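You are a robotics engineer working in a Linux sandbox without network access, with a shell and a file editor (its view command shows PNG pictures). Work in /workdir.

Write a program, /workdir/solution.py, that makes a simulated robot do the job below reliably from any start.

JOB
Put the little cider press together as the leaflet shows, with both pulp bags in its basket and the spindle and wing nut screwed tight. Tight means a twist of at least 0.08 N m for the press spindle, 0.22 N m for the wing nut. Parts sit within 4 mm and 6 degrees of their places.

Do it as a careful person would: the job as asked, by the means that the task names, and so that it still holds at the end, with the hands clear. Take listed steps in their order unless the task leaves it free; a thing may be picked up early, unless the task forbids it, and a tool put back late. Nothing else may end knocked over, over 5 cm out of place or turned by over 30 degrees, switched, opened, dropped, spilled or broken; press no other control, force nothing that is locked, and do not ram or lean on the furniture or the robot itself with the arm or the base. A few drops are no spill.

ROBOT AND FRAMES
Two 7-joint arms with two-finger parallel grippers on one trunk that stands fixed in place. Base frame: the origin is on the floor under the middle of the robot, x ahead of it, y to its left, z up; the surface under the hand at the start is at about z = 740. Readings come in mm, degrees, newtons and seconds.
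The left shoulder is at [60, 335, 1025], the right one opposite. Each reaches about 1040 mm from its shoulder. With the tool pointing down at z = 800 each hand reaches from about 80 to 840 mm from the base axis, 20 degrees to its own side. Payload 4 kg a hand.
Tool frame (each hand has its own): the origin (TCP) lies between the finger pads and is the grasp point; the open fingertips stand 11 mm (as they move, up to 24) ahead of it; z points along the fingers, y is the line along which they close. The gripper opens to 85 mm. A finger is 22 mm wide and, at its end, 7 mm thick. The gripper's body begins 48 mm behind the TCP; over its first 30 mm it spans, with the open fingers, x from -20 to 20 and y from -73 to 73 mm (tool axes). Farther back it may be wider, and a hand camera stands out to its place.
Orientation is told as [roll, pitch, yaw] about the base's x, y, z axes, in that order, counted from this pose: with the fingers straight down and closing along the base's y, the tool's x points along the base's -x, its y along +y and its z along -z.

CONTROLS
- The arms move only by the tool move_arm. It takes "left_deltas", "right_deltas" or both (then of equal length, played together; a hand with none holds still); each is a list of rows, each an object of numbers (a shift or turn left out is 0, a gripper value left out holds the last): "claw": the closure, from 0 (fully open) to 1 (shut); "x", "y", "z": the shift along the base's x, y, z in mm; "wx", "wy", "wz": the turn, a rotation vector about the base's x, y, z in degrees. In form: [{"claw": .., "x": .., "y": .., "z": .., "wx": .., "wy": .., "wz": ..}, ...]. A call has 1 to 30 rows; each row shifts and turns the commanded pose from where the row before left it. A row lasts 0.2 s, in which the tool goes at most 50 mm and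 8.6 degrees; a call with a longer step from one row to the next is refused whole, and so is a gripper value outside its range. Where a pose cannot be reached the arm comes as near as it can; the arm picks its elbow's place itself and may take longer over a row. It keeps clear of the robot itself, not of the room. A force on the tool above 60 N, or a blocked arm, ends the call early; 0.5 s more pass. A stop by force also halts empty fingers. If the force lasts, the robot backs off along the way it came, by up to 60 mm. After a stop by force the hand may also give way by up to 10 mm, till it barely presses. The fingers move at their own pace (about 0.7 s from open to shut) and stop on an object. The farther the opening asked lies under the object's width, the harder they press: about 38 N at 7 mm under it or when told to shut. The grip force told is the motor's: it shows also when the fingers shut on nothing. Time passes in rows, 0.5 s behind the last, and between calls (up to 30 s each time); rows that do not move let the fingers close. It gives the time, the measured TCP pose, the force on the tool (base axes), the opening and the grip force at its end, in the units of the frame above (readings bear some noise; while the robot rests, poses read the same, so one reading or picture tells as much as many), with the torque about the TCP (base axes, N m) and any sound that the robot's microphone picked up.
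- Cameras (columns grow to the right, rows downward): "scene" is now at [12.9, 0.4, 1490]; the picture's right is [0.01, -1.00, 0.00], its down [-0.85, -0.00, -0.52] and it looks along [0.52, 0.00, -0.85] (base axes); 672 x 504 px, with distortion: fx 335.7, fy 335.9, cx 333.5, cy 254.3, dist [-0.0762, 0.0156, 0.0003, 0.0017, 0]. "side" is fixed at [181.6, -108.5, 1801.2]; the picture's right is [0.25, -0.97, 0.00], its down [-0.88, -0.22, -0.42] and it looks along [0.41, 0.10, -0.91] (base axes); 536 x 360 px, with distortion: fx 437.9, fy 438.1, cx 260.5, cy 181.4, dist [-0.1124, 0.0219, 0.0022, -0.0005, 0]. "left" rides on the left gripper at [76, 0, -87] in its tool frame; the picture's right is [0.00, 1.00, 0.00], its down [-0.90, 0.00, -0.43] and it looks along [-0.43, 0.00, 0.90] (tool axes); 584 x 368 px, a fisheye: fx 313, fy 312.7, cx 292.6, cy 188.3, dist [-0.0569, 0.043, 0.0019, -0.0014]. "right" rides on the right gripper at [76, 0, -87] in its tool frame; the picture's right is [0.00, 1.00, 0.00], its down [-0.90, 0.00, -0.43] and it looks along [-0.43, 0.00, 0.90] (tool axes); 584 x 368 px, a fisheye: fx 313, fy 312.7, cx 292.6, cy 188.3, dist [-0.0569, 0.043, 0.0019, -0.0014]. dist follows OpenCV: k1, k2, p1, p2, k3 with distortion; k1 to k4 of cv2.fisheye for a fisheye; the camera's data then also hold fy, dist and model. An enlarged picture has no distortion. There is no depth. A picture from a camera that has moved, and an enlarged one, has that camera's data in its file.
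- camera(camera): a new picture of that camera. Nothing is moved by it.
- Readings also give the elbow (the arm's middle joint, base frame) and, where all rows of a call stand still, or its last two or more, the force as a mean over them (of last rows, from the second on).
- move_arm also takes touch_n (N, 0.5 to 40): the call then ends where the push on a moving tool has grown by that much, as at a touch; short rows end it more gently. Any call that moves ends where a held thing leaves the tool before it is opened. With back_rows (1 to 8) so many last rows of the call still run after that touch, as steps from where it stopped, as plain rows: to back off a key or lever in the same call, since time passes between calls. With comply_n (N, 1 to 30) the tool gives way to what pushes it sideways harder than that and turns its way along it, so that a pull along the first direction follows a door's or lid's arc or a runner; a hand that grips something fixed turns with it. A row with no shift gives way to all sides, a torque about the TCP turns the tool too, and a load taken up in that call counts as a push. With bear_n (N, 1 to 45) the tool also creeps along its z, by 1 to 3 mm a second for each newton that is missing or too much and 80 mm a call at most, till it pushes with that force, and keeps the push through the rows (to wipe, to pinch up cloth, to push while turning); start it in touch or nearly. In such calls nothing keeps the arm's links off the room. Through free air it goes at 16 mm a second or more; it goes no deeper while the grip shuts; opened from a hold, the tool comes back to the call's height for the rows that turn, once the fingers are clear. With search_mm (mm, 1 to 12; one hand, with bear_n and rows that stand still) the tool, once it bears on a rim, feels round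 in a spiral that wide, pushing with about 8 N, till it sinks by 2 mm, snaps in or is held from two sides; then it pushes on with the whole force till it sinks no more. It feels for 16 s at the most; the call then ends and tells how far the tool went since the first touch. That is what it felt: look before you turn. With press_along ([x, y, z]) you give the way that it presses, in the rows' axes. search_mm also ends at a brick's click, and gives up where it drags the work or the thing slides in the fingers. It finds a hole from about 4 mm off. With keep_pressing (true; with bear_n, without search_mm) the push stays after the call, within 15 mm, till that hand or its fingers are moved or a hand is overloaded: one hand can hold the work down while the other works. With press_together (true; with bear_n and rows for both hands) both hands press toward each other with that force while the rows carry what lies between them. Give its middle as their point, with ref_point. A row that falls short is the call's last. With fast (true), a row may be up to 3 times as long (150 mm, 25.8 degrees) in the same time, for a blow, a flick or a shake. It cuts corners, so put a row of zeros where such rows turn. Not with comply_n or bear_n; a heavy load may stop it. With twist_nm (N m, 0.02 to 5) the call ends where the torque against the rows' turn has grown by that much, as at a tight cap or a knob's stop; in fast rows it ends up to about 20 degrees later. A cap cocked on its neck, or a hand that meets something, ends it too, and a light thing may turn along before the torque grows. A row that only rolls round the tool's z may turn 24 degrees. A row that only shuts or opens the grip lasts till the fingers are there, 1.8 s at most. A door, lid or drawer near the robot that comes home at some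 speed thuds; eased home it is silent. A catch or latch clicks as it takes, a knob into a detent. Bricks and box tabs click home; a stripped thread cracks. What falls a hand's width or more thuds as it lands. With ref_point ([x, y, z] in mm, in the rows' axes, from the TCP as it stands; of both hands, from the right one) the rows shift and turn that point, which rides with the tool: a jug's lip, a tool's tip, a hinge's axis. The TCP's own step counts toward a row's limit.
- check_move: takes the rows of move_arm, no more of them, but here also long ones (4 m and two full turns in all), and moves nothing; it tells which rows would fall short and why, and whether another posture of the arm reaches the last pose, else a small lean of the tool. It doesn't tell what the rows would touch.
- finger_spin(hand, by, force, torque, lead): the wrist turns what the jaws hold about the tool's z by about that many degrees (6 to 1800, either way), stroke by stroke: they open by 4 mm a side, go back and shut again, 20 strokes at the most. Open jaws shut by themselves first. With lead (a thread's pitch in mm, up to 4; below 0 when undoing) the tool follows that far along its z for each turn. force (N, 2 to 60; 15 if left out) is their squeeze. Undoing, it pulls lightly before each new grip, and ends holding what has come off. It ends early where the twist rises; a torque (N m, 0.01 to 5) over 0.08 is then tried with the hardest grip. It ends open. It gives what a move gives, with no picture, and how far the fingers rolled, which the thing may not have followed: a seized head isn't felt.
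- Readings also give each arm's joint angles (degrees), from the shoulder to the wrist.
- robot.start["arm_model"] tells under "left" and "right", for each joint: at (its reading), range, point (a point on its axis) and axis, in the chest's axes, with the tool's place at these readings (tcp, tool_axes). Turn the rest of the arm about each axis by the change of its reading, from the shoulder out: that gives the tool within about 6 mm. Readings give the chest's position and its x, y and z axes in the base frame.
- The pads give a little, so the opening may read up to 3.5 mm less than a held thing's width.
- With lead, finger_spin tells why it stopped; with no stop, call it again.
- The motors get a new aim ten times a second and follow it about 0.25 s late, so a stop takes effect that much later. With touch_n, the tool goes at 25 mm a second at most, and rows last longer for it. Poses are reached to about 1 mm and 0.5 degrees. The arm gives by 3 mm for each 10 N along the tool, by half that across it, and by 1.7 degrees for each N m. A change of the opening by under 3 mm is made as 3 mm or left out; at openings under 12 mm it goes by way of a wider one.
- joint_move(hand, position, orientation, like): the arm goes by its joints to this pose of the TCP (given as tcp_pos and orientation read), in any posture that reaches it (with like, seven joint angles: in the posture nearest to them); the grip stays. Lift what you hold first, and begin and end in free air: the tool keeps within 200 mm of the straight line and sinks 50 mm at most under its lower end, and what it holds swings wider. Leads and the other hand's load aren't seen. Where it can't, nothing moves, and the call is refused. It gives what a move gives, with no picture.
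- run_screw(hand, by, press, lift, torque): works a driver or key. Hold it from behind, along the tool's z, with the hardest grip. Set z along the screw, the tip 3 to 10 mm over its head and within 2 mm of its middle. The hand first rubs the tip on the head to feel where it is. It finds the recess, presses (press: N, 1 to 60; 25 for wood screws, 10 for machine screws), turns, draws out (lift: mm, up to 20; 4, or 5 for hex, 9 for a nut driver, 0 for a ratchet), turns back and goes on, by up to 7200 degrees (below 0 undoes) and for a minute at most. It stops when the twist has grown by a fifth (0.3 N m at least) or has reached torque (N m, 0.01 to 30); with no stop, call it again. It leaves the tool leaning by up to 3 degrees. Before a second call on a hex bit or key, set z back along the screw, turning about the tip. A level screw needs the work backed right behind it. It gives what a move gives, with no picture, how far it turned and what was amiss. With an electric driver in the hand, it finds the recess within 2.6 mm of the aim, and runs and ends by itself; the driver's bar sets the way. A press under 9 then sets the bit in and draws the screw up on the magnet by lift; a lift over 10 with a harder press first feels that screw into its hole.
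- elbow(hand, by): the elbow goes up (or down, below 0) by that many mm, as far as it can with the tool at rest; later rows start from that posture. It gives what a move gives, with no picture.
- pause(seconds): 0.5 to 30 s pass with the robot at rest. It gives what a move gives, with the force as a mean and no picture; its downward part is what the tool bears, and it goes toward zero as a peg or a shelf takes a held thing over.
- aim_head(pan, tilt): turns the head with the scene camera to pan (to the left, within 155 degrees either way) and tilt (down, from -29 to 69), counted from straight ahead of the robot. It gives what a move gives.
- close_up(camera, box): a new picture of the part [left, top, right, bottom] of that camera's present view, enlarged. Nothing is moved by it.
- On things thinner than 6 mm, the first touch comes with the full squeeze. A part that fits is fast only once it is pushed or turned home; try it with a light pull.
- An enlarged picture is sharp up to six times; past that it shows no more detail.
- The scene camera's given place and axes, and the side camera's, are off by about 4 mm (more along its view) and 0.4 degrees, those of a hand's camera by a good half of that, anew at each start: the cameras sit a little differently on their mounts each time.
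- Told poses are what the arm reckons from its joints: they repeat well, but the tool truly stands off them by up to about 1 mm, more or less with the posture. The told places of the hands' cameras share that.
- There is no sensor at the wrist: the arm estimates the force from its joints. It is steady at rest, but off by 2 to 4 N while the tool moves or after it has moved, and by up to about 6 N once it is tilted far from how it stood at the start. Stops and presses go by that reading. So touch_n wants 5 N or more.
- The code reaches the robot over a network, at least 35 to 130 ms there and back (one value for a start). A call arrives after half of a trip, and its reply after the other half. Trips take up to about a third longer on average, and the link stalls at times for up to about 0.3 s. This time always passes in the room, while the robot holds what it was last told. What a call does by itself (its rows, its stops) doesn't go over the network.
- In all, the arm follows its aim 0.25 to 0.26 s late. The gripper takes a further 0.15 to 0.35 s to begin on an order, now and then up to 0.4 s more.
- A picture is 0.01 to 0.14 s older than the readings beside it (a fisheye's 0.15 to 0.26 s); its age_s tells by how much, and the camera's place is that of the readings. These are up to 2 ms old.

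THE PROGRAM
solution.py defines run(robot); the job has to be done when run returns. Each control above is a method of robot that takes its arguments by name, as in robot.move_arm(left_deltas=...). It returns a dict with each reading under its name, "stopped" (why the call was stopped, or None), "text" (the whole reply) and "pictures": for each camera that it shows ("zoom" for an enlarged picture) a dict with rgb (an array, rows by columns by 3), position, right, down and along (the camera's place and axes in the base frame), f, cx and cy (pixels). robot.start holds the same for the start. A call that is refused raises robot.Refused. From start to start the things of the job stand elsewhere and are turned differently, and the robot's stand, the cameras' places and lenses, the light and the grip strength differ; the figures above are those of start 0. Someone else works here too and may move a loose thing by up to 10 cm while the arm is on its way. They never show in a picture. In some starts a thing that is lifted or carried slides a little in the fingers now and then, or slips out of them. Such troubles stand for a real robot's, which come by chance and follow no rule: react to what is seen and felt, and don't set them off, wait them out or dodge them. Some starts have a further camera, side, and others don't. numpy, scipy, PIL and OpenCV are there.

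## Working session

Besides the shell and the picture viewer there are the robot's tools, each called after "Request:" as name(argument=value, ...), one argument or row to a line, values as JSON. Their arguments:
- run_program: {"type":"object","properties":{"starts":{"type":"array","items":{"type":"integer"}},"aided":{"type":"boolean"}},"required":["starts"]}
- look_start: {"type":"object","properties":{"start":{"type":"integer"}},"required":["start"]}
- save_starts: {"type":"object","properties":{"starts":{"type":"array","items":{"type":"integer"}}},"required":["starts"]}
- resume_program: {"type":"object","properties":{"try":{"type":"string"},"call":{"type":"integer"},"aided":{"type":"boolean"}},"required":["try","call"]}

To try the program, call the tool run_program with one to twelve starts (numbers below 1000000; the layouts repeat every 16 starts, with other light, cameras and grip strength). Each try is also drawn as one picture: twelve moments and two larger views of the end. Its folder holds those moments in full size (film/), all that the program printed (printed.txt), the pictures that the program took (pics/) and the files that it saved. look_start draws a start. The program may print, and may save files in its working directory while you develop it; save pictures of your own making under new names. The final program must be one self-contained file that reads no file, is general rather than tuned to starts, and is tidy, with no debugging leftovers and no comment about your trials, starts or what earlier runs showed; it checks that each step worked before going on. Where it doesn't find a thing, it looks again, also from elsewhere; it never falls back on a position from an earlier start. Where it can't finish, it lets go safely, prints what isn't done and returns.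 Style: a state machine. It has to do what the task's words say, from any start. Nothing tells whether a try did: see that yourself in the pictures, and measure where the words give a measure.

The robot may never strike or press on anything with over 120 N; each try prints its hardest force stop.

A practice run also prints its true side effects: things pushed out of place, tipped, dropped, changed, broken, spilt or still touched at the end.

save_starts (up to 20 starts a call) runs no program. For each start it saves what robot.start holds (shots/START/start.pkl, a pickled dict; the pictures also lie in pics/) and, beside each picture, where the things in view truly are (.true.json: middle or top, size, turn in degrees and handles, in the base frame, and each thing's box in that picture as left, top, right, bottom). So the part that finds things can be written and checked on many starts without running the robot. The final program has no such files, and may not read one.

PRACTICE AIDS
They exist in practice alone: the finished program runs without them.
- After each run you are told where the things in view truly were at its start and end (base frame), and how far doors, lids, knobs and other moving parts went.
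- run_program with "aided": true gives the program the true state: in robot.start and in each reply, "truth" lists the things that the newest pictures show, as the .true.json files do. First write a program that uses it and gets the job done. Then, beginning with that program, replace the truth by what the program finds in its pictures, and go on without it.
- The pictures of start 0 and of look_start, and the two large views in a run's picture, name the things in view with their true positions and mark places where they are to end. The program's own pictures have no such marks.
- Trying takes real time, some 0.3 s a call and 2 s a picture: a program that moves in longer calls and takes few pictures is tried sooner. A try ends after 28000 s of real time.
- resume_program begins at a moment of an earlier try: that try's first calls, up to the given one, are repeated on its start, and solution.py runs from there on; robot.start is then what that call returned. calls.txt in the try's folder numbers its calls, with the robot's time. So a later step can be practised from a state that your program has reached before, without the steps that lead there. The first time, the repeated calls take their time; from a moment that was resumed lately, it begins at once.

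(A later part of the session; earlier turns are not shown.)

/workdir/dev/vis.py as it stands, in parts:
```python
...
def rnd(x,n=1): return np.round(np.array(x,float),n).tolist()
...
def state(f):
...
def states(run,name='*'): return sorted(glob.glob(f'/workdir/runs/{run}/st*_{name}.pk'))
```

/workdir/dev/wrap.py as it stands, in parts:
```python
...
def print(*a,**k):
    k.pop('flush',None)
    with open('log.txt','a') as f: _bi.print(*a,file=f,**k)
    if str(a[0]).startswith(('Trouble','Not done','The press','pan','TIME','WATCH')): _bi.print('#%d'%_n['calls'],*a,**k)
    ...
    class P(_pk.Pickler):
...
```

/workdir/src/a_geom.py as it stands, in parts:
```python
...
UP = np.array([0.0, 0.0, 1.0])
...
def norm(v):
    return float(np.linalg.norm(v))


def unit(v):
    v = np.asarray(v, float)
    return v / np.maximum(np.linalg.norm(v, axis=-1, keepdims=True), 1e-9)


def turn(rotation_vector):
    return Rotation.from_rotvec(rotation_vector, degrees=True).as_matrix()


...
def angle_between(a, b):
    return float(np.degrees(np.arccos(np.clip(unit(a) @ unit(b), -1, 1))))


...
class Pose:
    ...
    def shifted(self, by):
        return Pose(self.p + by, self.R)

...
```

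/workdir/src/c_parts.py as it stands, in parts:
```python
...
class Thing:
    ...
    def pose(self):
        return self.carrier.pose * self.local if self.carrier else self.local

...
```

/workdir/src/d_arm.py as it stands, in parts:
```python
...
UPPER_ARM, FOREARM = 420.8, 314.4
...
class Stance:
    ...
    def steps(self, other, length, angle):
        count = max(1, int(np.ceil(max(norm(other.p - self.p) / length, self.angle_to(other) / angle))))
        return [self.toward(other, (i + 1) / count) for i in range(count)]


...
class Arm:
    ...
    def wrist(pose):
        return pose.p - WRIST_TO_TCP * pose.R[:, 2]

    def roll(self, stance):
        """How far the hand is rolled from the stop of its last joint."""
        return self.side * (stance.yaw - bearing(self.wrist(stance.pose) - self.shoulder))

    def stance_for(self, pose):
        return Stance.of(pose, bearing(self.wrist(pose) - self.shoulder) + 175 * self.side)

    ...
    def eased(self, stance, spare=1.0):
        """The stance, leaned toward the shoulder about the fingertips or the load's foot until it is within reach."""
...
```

```bash
cd /workdir; cat > /tmp/t5.py <<'EOF'
exec(open('/workdir/dev/vis.py').read())
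for run in ('036_start18','036_start31','036_start36'):
    f=states(run,'SET_DOWN'); f=f[0] if '36_start36' not in run else f[1]; j=state(f); P=j.plan; a=P.arm; B=j.bench
    put=a.stance_for(P.goal.shifted(UP*(P.part.kind.lift+5))*P.tool)
    print(run,f[-20:],a.name,P.grip.pitch,'from',rnd(a.goal.p,0),round(a.goal.yaw),rnd(a.goal.lean,0),'to',rnd(put.p,0),round(put.yaw),rnd(put.lean,0))
    for dz in (0,130):
        row=[]
        for s in [a.goal.shifted(UP*dz)]+a.goal.shifted(UP*dz).steps(put.shifted(UP*dz),90,25):
            e=a.eased(s); pose=e.pose; span=a.wrist(pose)-a.shoulder; length=norm(span)
            bend=np.degrees(np.arccos((length**2+FOREARM**2-UPPER_ARM**2)/(2*length*FOREARM))); fo=turn(unit(np.cross(UP,span))*bend)@span
            row.append('%d/%d/%d'%(length,a.roll(e),angle_between(fo,pose.R[:,2])))
        print('  ',dz,' '.join(row))
EOF
timeout 100 python3 /tmp/t5.py; grep -n -B6 -A1 "fell short" runs/036_start36/log.txt | head -12 | cut -c1-330; sed -n '120,124p' runs/036_start36/calls.txt | cut -c1-200; grep -h "load \|up[+-]" runs/036_start{18,19,23,27,31,36}/log.txt | cut -c7-170
```

```text
036_start18 8/st0108_SET_DOWN.pk right -50 from [756.0, -124.0, 787.0] -179 [11.0, -39.0, 0.0] to [512.0, -7.0, 828.0] -210 [25.0, 43.0, -0.0]
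   0 523/196/5 563/203/26 614/211/56 659/218/81 690/227/102
   130 538/196/11 590/203/43 643/211/72 682/218/96 702/227/114
036_start31 1/st0112_SET_DOWN.pk left 50 from [578.0, -71.0, 794.0] 119 [-35.0, -20.0, 0.0] to [498.0, -49.0, 857.0] 210 [-25.0, 43.0, 0.0]
   0 480/148/20 523/163/31 570/180/49 616/197/67 660/214/85 697/232/103
   130 499/148/23 548/163/42 597/180/62 643/197/81 682/214/98 714/232/115
036_start36 6/st0121_SET_DOWN.pk right 60 from [373.0, 161.0, 794.0] 0 [-0.0, 30.0, 0.0] to [418.0, -80.0, 854.0] 0 [-0.0, -60.0, 0.0]
   0 682/46/89 575/49/58 464/55/33 357/63/33 270/70/61
   130 702/46/104 609/49/76 508/55/53 400/63/42 293/70/54
32-      survey pan 1.65, rack 1.72, lp bag 1.78, lp bag(lying) 1.29, lp bag 1.78, lp bag(lying) 1.04, holder 1.77, hoop 1.53, board 1.74, board 1.70, block 1.65, block 1.63, ng nut 1.45, washer 1.27, stave 1.22, stave(lying) 1.78
33-pan: after [('pulp bag', '(538.6 -77.9 739.5 yaw -17.8 tilt 0.0)', 'TRUE-est [-3.0, -2.0, 0.0] yaw -2 tilt 0/0.0'), ('pulp bag', '(485.3 -195.5 739.5 yaw -58.3 tilt 0.0)', 'TRUE-est [-4.0, -4.0, 0.0] yaw -2 tilt 180/0.0')]
34-plan right Grip(tip=(np.float64(2.000000000000001), 0, 70), yaw=180, width=34, gap=8, pitch=60) (440.0 -80.0 739.5 yaw 180.0 tilt 0.0)
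35-#112 t203 r293 PICK stave right (297.8 158.6 744.5 yaw -179.0 tilt 90.0)
36-      #116 find stave 1.82 (291.3 160.4 744.5 yaw -179.7 tilt 90.0) up+1 TRUE-est [2.0, 0.0, 0.0] yaw -0 tilt 90/90.0
37-#121 t230 r316 SET_DOWN 
38:Trouble while the robot sets the part down within the builder's reach: the right arm fell short.
39-#124 t237 r326 RECOVER 
40-#125 t240 r331 SURVEY 
41:Trouble while the robot looks over the table: the right arm fell short.
42-#126 t241 r333 RECOVER 
43-#127 t243 r336 SURVEY 
120 227.7 s move_arm
121 229.9 s move_arm
122 231.5 s move_arm
123 235.4 s move_arm
124 237.0 s move_arm
#99 find pulp bag 1.16 (823.2 -116.7 757.7 yaw 174.5 tilt 90.0) up-1 TRUE-est [-4.0, 2.0, 6.0] yaw -43 tilt 80/90.0
#81 find pulp bag 1.43 (759.1 -151.5 758.4 yaw 172.5 tilt 90.0) up-1 TRUE-est [2.0, -1.0, -1.0] yaw 80 tilt 90/90.0
#97 load [3.0, 0.6, 2.9] [-0.2, 0.3, -0.2] q(0.63, 0.68, 74) TRUE-est [-1.0, -2.0, -1.0] yaw 13 tilt 177/0.3
#115 find stave 1.82 (585.4 -146.5 745.6 yaw -60.8 tilt 90.0) up+1 TRUE-est [0.0, -0.0, -1.0] yaw -0 tilt 90/90.0
#125 load [0.1, -0.0, 0.2] [-0.1, -0.0, -0.1] q(0.81, 0.82, 74) TRUE-est [1.0, 0.0, -1.0] yaw -0 tilt 0/0.1
#97 find pulp bag 1.55 (590.1 -332.0 757.4 yaw 3.5 tilt 90.0) up+1 TRUE-est [-0.0, -1.0, 1.0] yaw -176 tilt 90/90.0
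#114 load [-1.8, 0.1, -1.3] [-0.1, 0.3, 0.3] q(0.74, 0.79, 74) TRUE-est [-0.0, -2.0, -2.0] yaw 0 tilt 180/0.5
#83 find pulp bag 1.48 (541.6 -149.7 758.6 yaw 82.5 tilt 90.0) up-1 TRUE-est [-1.0, -3.0, -2.0] yaw 80 tilt 90/90.0
#95 load [5.2, 0.9, 5.0] [-0.3, 0.2, -0.2] q(0.6, 0.69, 74) TRUE-est [-1.0, 0.0, 1.0] yaw 7 tilt 179/0.4
#113 find stave 1.83 (642.8 80.0 745.8 yaw 60.2 tilt 90.0) up+1 TRUE-est [-0.0, -1.0, -1.0] yaw -0 tilt 90/90.0
#123 load [-0.7, 0.2, -0.3] [-0.1, -0.1, 0.6] q(0.82, 0.82, 74) TRUE-est [1.0, -2.0, -1.0] yaw 0 tilt 0/0.5
#107 find stave 1.87 (619.1 -144.5 744.7 yaw -60.8 tilt 90.0) up+1 TRUE-est [1.0, 0.0, 0.0] yaw 1 tilt 90/90.0
#81 find pulp bag 1.58 (584.8 -269.3 757.3 yaw 110.8 tilt 90.0) up+1 TRUE-est [1.0, -0.0, 1.0] yaw 0 tilt 90/90.0
#98 load [1.3, 0.1, 1.4] [0.0, -0.3, -0.2] q(0.69, 0.76, 74) TRUE-est [1.0, 1.0, 3.0] yaw -0 tilt 179/0.7
#116 find stave 1.82 (291.3 160.4 744.5 yaw -179.7 tilt 90.0) up+1 TRUE-est [2.0, 0.0, 0.0] yaw -0 tilt 90/90.0
```

```bash
cd /workdir; wc -l src/*.py; ls dev; ls runs | tail -8
```

```text
  251 src/a_geom.py
  215 src/b_vision.py
  215 src/c_parts.py
  247 src/d_arm.py
  221 src/e_search.py
  281 src/f_bench.py
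  553 src/g_job.py
 1983 total
base.py
dbg.py
e1.py
e10.py
e11.py
e12.py
e13.py
e14.py
e15.py
e2.py
e3.py
e4.py
e5.py
e6.py
e7.py
e8.py
e9.py
fake.py
gen.py
m.py
mk.sh
rect.py
res.py
t1.py
t2.py
t3.py
t4.py
t5.py
t6.py
t7.py
t8.py
t9.py
vis.py
wrap.py
036_start21
036_start22
036_start23
036_start26
036_start27
036_start31
036_start36
036_start72
```

```bash
cd /workdir; cat src/a_geom.py src/b_vision.py
```

```text
"""Puts the little cider press together as its leaflet shows.

Lengths are in mm, angles in degrees, forces in N. Places are in the robot's base frame.
"""
import copy
import enum
import functools
import itertools
from dataclasses import dataclass, replace

import cv2
import numpy as np
from scipy.spatial.transform import Rotation

# ---------------------------------------------------------------- geometry

UP = np.array([0.0, 0.0, 1.0])


def vec(*values):
    return np.array(values, float)


def norm(v):
    return float(np.linalg.norm(v))


def unit(v):
    v = np.asarray(v, float)
    return v / np.maximum(np.linalg.norm(v, axis=-1, keepdims=True), 1e-9)


def turn(rotation_vector):
    return Rotation.from_rotvec(rotation_vector, degrees=True).as_matrix()


def turn_vector(matrix):
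    return Rotation.from_matrix(matrix).as_rotvec(degrees=True)


def turn_z(angle):
    c, s = np.cos(np.radians(angle)), np.sin(np.radians(angle))
    return np.array([[c, -s, 0], [s, c, 0], [0, 0, 1]])


def heading(angle):
    return turn_z(angle)[:, 0]


def bearing(v):
    return float(np.degrees(np.arctan2(v[1], v[0])))


def wrap(angle, period=360):
    return (angle + period / 2) % period - period / 2


def angle_between(a, b):
    return float(np.degrees(np.arccos(np.clip(unit(a) @ unit(b), -1, 1))))


def flat(v):
    return vec(v[0], v[1], 0)


def swing(a, b):
    """The shortest rotation, as a vector, that takes direction a to direction b."""
    return unit(np.cross(a, b)) * angle_between(a, b)


def ramp(x, zero_at, one_at):
    return np.clip((x - zero_at) / (one_at - zero_at), 0, 1)


class Pose:
    """A rigid frame: origin p and axes R."""

    def __init__(self, p=(0, 0, 0), R=np.eye(3)):
        self.p, self.R = np.array(p, float), np.array(R, float)

    @staticmethod
    def at(x=0, y=0, z=0, yaw=0):
        return Pose((x, y, z), turn_z(yaw))

    def __mul__(self, other):
        return Pose(self(other.p), self.R @ other.R)

    def __call__(self, points):
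        return np.asarray(points, float) @ self.R.T + self.p

    def inverse(self):
        return Pose(-self.p @ self.R, self.R.T)

    def shifted(self, by):
        return Pose(self.p + by, self.R)

    def nudged(self, step):
        """Shifted by step[:3] and turned about its origin by step[3:], both in its own axes."""
        return self * Pose(step[:3], turn(step[3:]))

    def turned_about(self, point, rotation_vector):
        rotation = turn(rotation_vector)
        return Pose(point + rotation @ (self.p - point), rotation @ self.R)

    @property
    def yaw(self):
        return bearing(turn(swing(self.R[:, 2], UP)) @ self.R[:, 0])

    @property
    def tilt(self):
        return angle_between(self.R[:, 2], UP)


def rectangle(x0, x1, y0, y1):
    return np.array([[x0, y0], [x1, y0], [x1, y1], [x0, y1]], float)


def arc(radius, start, end, count):
    a = np.radians(np.linspace(start, end, count))
    return radius * np.c_[np.cos(a), np.sin(a)]


def circle(radius, count=48):
    return arc(radius, 0, 360, count + 1)[:-1]


def hull(points):
    """The convex outline of points, seen from above."""
    return cv2.convexHull(np.ascontiguousarray(points[:, :2], np.float32))[:, 0].astype(float)


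def inset(outline, points):
    """How far the points lie inside a convex outline, seen from above."""
    normals = unit((np.roll(outline, -1, 0) - outline)[:, ::-1] * [1, -1])
    return ((normals * outline).sum(1) - points[..., :2] @ normals.T).min(-1)


def turned(outline, angle):
    return outline @ turn_z(angle)[:2, :2].T


@dataclass(eq=False)
class Prism:
    """A convex outline drawn out from z0 to z1, with points a step apart on its edges, at most so many on one.

    A hole hides nothing, nor does a prism that is not solid; a mute one has no edges to look for. With creases the
    whole rim of the top counts. The contrast, if known, is the way in which the tones drop at its edges.
    """
    outline: np.ndarray
    z0: float
    z1: float
    step: float = 3.0
    most: int = 1000
    hole: bool = False
    solid: bool = True
    mute: bool = False
    foot: bool = True
    creases: bool = False
    contrast: tuple = (0, 0, 0)

    def __post_init__(self):
        self.outline = np.array(self.outline, float)
        self.solid, self.foot = self.solid and not self.hole, self.foot and not self.hole
        self.levels = np.linspace(self.z0, self.z1, 1 + min(round((self.z1 - self.z0) / self.step), self.most))[1:-1]
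        sides = np.roll(self.outline, -1, 0) - self.outline
        lengths = np.linalg.norm(sides, axis=1).clip(None, self.most * self.step)
        self.normals = unit(sides[:, ::-1] * [1, -1]) * (-1 if self.hole else 1)
        ends = np.cumsum(lengths)
        along = np.arange(self.step / 2, ends[-1], self.step)
        self.side = np.searchsorted(ends, along)
        share = 1 - (ends[self.side] - along) / lengths[self.side]
        self.rim = self.outline[self.side] + sides[self.side] * share[:, None]
        self.planes = np.vstack([np.c_[self.normals, np.zeros(len(sides)), (self.normals * self.outline).sum(1)],
                                 [0, 0, 1, self.z1], [0, 0, -1, -self.z0]])
        self.corners = np.vstack([np.c_[self.outline, np.full(len(sides), z)] for z in (self.z0, self.z1)])

    def placed(self, pose, **changes):
        """The prism, standing upright at a pose."""
        return replace(self, outline=turned(self.outline, pose.yaw) + pose.p[:2],
                       z0=self.z0 + pose.p[2], z1=self.z1 + pose.p[2], **changes)

    def contour(self, eye):
        """Rows of point, tangent, outward direction and contrast along the outline that the eye sees."""
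        faces = ((eye[:2] - self.outline) * self.normals).sum(1) > 0
        rows = []
        for z, up in [(self.z1, 1)] + [(self.z0, -1)] * self.foot:
            use = (faces[self.side] != (up * (eye[2] - z) > 0)) | (self.creases and up > 0)
            n, one = self.normals[self.side[use]], np.ones(use.sum())
            rows.append(np.c_[self.rim[use], z * one, -n[:, 1], n[:, 0], 0 * one, n, up * one])
        if self.foot:
            for i in np.flatnonzero(faces != np.roll(faces, 1)):
                rest = np.r_[UP, self.normals[i] + self.normals[i - 1], 0]
                rows += [np.r_[self.outline[i], z, rest] for z in self.levels]
        rows = np.vstack(rows)
        return np.c_[rows, np.tile(self.contrast, (len(rows), 1))]

    def hides(self, points, eye, margin=-0.4):
        depth = points @ self.planes[:, :3].T - self.planes[:, 3] - margin
        rate = (eye - points) @ self.planes[:, :3].T
        t = -depth / np.where(np.abs(rate) < 1e-9, 1e-9, rate)
        return np.where(rate < 0, t, 0).max(1).clip(0) < np.where(rate >= 0, t, 1).min(1).clip(None, 1)

    def distance(self, points):
        """Roughly how far the points lie outside."""
        depth = points @ self.planes[:, :3].T - self.planes[:, 3]
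        return np.hypot(depth[:, :-2].max(1).clip(0), depth[:, -2:].max(1).clip(0))


def skin(prisms, step):
    """Points on the surface of the prisms, about a step apart."""
    points = []
    for prism in prisms:
        rim = Prism(prism.outline, 0, 1, step).rim
        rim = np.vstack([rim, prism.outline]) if len(prism.outline) < 8 else rim
        low, high = prism.outline.min(0), prism.outline.max(0)
        cap = np.mgrid[low[0] + step:high[0]:step, low[1] + step:high[1]:step].reshape(2, -1).T
        cap = cap[prism.distance(np.c_[cap, np.full(len(cap), prism.z0)]) == 0]
        levels = np.linspace(prism.z0, prism.z1, 2 + int((prism.z1 - prism.z0) / step))
        points += [np.c_[rim, np.full(len(rim), z)] for z in levels]
        points += [np.c_[cap, np.full(len(cap), z)] for z in (prism.z0, prism.z1)]
    return np.vstack(points)


def around(point, radius, rise=0.0):
    """Points that span a drum about a point."""
    ring = np.c_[circle(radius, 8), np.zeros(8)] + point
    return np.vstack([ring, ring + UP * rise])


def margin_round(points, margin):
    """The points, each shifted by the margin along every axis and back."""
    return (points[:, None] + margin * np.vstack([np.eye(3), -np.eye(3)])).reshape(-1, 3)


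def hidden(bodies, points, eye, margin=-0.4):
    """Which points lie behind one of the bodies, each a pair of prisms and pose."""
    mask = np.zeros(len(points), bool)
    for prisms, pose in bodies:
        back = pose.inverse()
        local, local_eye = back(points), back(eye)
        for prism in prisms:
            if prism.solid:
                mask |= prism.hides(local, local_eye, margin)
    return mask


def contour(prisms, pose, eye):
    """The visible outline of a shape in its own frame: points, tangents, outward directions and contrasts."""
    local_eye = pose.inverse()(eye)
    rows = np.vstack([prism.contour(local_eye) for prism in prisms if not prism.mute])
    return np.hsplit(rows[~hidden([(prisms, Pose())], rows[:, :3], local_eye)], 4)

# ---------------------------------------------------------------- pictures

NO_MOUNT_ERROR = np.zeros(6)


class View:
    """A picture with its camera. The frame's axes are the picture's right, down and depth.

    Screens are bodies that hide what lies behind them. Twins are the same view with the hand elsewhere; an edge
    counts only if they show it too, as they do for a thing in the fingers.
    """

    def __init__(self, picture, mount=NO_MOUNT_ERROR, screens=()):
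        axes = np.array([picture["right"], picture["down"], picture["along"]], float).T
        self.told = Pose(picture["position"], Rotation.from_matrix(axes).as_matrix())
        self.frame = self.told.nudged(mount)
        self.focal = vec(picture["f"], picture.get("fy", picture["f"]))
        self.middle = vec(picture["cx"], picture["cy"])
        self.model, self.dist = picture.get("model"), picture.get("dist")
        self.rgb = np.asarray(picture["rgb"])
        self.size = vec(self.rgb.shape[1], self.rgb.shape[0])
        self.screens, self.twins = list(screens), []
        self.cache = {}

    @property
    def eye(self):
        return self.frame.p

    def project(self, points, frame=None):
        frame = frame or self.frame
        local = (np.asarray(points, float) - frame.p) @ frame.R
        xy = local[..., :2] / np.maximum(local[..., 2:], 1e-3)
        r = np.linalg.norm(xy, axis=-1, keepdims=True) + 1e-9
        if self.model == "fisheye":
            a = np.arctan(r)
            xy = xy / r * a * (1 + sum(k * a ** (2 * i + 2) for i, k in enumerate(self.dist)))
        elif self.model:
            k1, k2, p1, p2, k3 = self.dist
            x, y, r = xy[..., :1], xy[..., 1:], r.clip(0, 1.8)
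            xy = xy * (1 + k1 * r ** 2 + k2 * r ** 4 + k3 * r ** 6) + np.concatenate(
                [2 * p1 * x * y + p2 * (r * r + 2 * x * x), p1 * (r * r + 2 * y * y) + 2 * p2 * x * y], -1)
        return xy * self.focal + self.middle

    def on_level(self, pixels, z):
        """Where the rays of an enlarged picture's pixels meet the height z."""
        xy = (np.asarray(pixels, float) - self.middle) / self.focal
        rays = np.concatenate([xy, np.ones_like(xy[..., :1])], -1) @ self.frame.R.T
        return self.eye + rays * ((z - self.eye[2]) / rays[..., 2:])

    def pixels_per_mm(self, point):
        return self.focal[0] / max((point - self.eye) @ self.frame.R[:, 2], 1)

    def inside(self, pixels, margin=2):
        return ((pixels >= margin) & (pixels <= self.size - 1 - margin)).all(-1)

    def shows(self, points):
        return self.inside(self.project(points)) & ~hidden(self.screens, points, self.eye, 1.5)

    def tones(self):
        """Lightness, warmth and redness, on a scale that shade and exposure only shift."""
        if "tones" not in self.cache:
            smooth = cv2.GaussianBlur(self.rgb.astype(np.float32), (0, 0), 1.0)
            r, g, b = np.moveaxis(np.log(smooth + 12), 2, 0)
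            self.cache["tones"] = np.dstack([0.4 * r + 0.45 * g + 0.15 * b, r - b, r - g])
        return self.cache["tones"]

    def colours(self):
        """The three tones, counted from those of the grey table."""
        if "colours" not in self.cache:
            tones = self.tones()[::4, ::4].reshape(-1, 3)
            tones = tones[tones[:, 0] > np.percentile(tones[:, 0], 85) - 0.7]
            grey = tones[tones[:, 1] < np.percentile(tones[:, 1], 15) + 0.1]
            self.cache["colours"] = np.moveaxis(self.tones() - np.median(grey, 0), 2, 0)
        return self.cache["colours"]

    def clutter(self, spots, radius):
        """How sharp the edges are that the picture shows within a radius of each spot."""
        if "edges" not in self.cache:
            slopes = np.gradient(cv2.GaussianBlur(self.tones(), (0, 0), 1.5), axis=(0, 1))
            self.cache["edges"] = cv2.dilate(np.linalg.norm(np.dstack(slopes), axis=2), np.ones((11, 11)))
        disc = np.vstack([np.c_[circle(share * radius, 20), np.zeros(20)] for share in (0.2, 0.4, 0.6, 0.8, 1)])
        return sample(self.cache["edges"], self.project(spots[:, None] + disc)).max(1)

    def reduced(self, factor):
        """The same enlarged picture with fewer pixels."""
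        view = copy.copy(self)
        view.rgb = cv2.resize(self.rgb, None, fx=factor, fy=factor, interpolation=cv2.INTER_AREA)
        view.focal, view.middle = self.focal * factor, (self.middle + 0.5) * factor - 0.5
        view.size, view.cache = vec(*view.rgb.shape[1::-1]), {}
        return view

    def silhouette(self, prisms, pose, corner=(0, 0), size=None):
        """The pixels that a shape covers, in the whole picture or in a part of it."""
        mask = np.zeros(np.array(self.size if size is None else size, int)[::-1], np.uint8)
        for prism in prisms:
            pixels = (self.project(pose(prism.corners)) - corner).clip(-9000, 9000)
            cv2.fillConvexPoly(mask, cv2.convexHull(np.round(pixels * 8).astype(np.int32)), 1, shift=3)
        return mask


def sample(image, pixels):
    """The image's values at an array of pixels whose last axis holds column and row."""
    points = pixels.reshape(-1, 2).astype(np.float32)
    padded = np.zeros((-(-max(len(points), 1) // 1024) * 1024, 2), np.float32)
    padded[:len(points)] = points
    values = cv2.remap(image, padded.reshape(-1, 1024, 2), None, cv2.INTER_LINEAR, borderMode=cv2.BORDER_REPLICATE)
    return values.reshape(len(padded), -1)[:len(points)].reshape(pixels.shape[:-1] + image.shape[2:])


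def edge_normals(view, pose, points, tangents, outward):
    """The pixels of outline points and the directions out of the shape there."""
    pixels = view.project(pose(points))
    normals = unit((view.project(pose(points + tangents)) - pixels)[:, ::-1] * [1, -1])
    side = ((view.project(pose(points + 0.5 * outward)) - pixels) * normals).sum(1)
    return pixels, normals * np.where(side < 0, -1, 1)[:, None]


def edge_strength(slopes, contrasts):
    """How much the changes of tones on the way out of a shape look like its edge."""
    known = (-slopes * contrasts).sum(-1).clip(0)
    return np.where(contrasts.any(-1), known, np.linalg.norm(slopes * vec(1, 1.3, 1.3), axis=-1))


class Edges:
    """The edges that a view shows near the outline of a shape, within reach mm."""

    def __init__(self, view, prisms, pose, reach, floor=0.012):
        outline = contour(prisms, pose, view.eye)
        use = view.shows(pose(outline[0]))
        self.count = len(use)
        points, tangents, outward, contrasts = (column[use] for column in outline)
        self.view, self.in_view = view, len(points)
        self.scale = view.pixels_per_mm(pose(points.mean(0)) if len(points) else pose.p)
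        pixels, normals = edge_normals(view, pose, points, tangents, outward)
        span = max(reach * self.scale, 2.0)
        offsets = np.arange(-np.ceil(span) - 1, np.ceil(span) + 1.1, 0.5)
        lines = pixels[:, None] + normals[:, None] * offsets[:, None]
        beside = normals[:, None, ::-1] * [1, -1]
        profiles = [sum(sample(twin.tones(), lines + k * beside) for k in (-3, -1.5, 0, 1.5, 3)) / 5
                    for twin in [view, *view.twins]]
        strength = edge_strength(np.gradient(profiles, 0.5, axis=2), contrasts[:, None]).min(0)
        before, here, after = strength[:, :-2], strength[:, 1:-1], strength[:, 2:]
        peaks = (here >= before) & (here > after) & (here > floor)
        best = (peaks * np.sqrt(here) * np.exp(-0.7 * (offsets[1:-1] / span) ** 2)).argmax(1)
        rows = np.arange(len(points))
        a, b, c, found = before[rows, best], here[rows, best], after[rows, best], peaks[rows, best]
        shift = offsets[best + 1] + 0.25 * (a - c) / np.minimum(a - 2 * b + c, -1e-9)
        self.points, self.normals = points[found], normals[found]
        self.pixels = (pixels + normals * shift[:, None])[found]
        self.weights = np.sqrt(np.minimum(b[found] / (4 * floor), 1))

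    def misses(self, pose, frame=None):
        """How far the shape's outline lies beside the edges, in mm."""
        return ((self.view.project(pose(self.points), frame) - self.pixels) * self.normals).sum(1) / self.scale


def solve(misses, spreads, softness, start=None):
    """The step that makes the misses small, heeding little those far over the softness.

    A spread is how far that part of the step may well go.
    """
    spreads = np.asarray(spreads, float)
    free = np.diag(spreads)[spreads > 0]
    x = np.zeros(len(free)) if start is None else start[spreads > 0] / spreads[spreads > 0]
    for _ in range(2):
        here = misses(x @ free)
        slopes = np.array([misses(x @ free + 0.001 * way) - here for way in free]) / 0.001
        base = here - x @ slopes
        for _ in range(12):
            weighted = slopes / (softness ** 2 + (base + x @ slopes) ** 2)
            x = np.linalg.solve(weighted @ slopes.T + np.eye(len(x)), -weighted @ base)
    return x @ free


ON_LEVEL = (20, 20, 0, 0, 0, 20)


def fit(view, prisms, pose, spreads=ON_LEVEL, reaches=(5, 3, 1.5, 0.8), pivot=None, unseen=None, swell=0.0):
    """Lays a shape's outline on the edges in a view. Gives the pose and the share of the outline that is met.

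    The spreads count in the pivot's frame, which is level and lies at the shape's origin unless given; swell is the
    spread of the outline itself. What is out of sight is left out of the share, or counts as met by the part unseen.
    """
    pivot = pivot or Pose(pose.p)
    local, step = pivot.inverse() * pose, None
    for reach in reaches:
        edges = Edges(view, prisms, pose, reach)
        if len(edges.points) < 8:
            return pose, 0.0
        step = solve(lambda s: (edges.misses(pivot.nudged(s[:6]) * local) + s[6]) * edges.weights,
                     (*spreads, swell), reach / 3, step)
        pose = pivot.nudged(step[:6]) * local
    met = edges.weights @ (np.abs(edges.misses(pose) + step[6]) < max(0.7, 1.3 / edges.scale))
    if unseen is None:
        return pose, float(met / max(edges.in_view, 0.25 * edges.count))
    return pose, float((met + unseen * (edges.count - edges.in_view)) / edges.count)


def best(fits):
    return max(fits, key=lambda result: result[1])


def mosaic(tiles):
    """One picture from enlarged pictures that a resting camera took."""
    f = min(tile["f"] for tile in tiles)
    scaled = [cv2.resize(np.asarray(t["rgb"]), None, fx=f / t["f"], fy=f / t["f"], interpolation=cv2.INTER_AREA)
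              for t in tiles]
    corners = np.array([np.round(0.5 - (vec(t["cx"], t["cy"]) + 0.5) * f / t["f"]) for t in tiles], int)
    low = corners.min(0)
    width, height = (corners + [image.shape[1::-1] for image in scaled]).max(0) - low
    rgb = np.zeros((height, width, 3), np.uint8)
    for (x, y), image in zip(corners - low, scaled):
        rgb[y:y + image.shape[0], x:x + image.shape[1]] = image
    return dict(tiles[0], rgb=rgb, f=f, fy=f, cx=-low[0], cy=-low[1])
```

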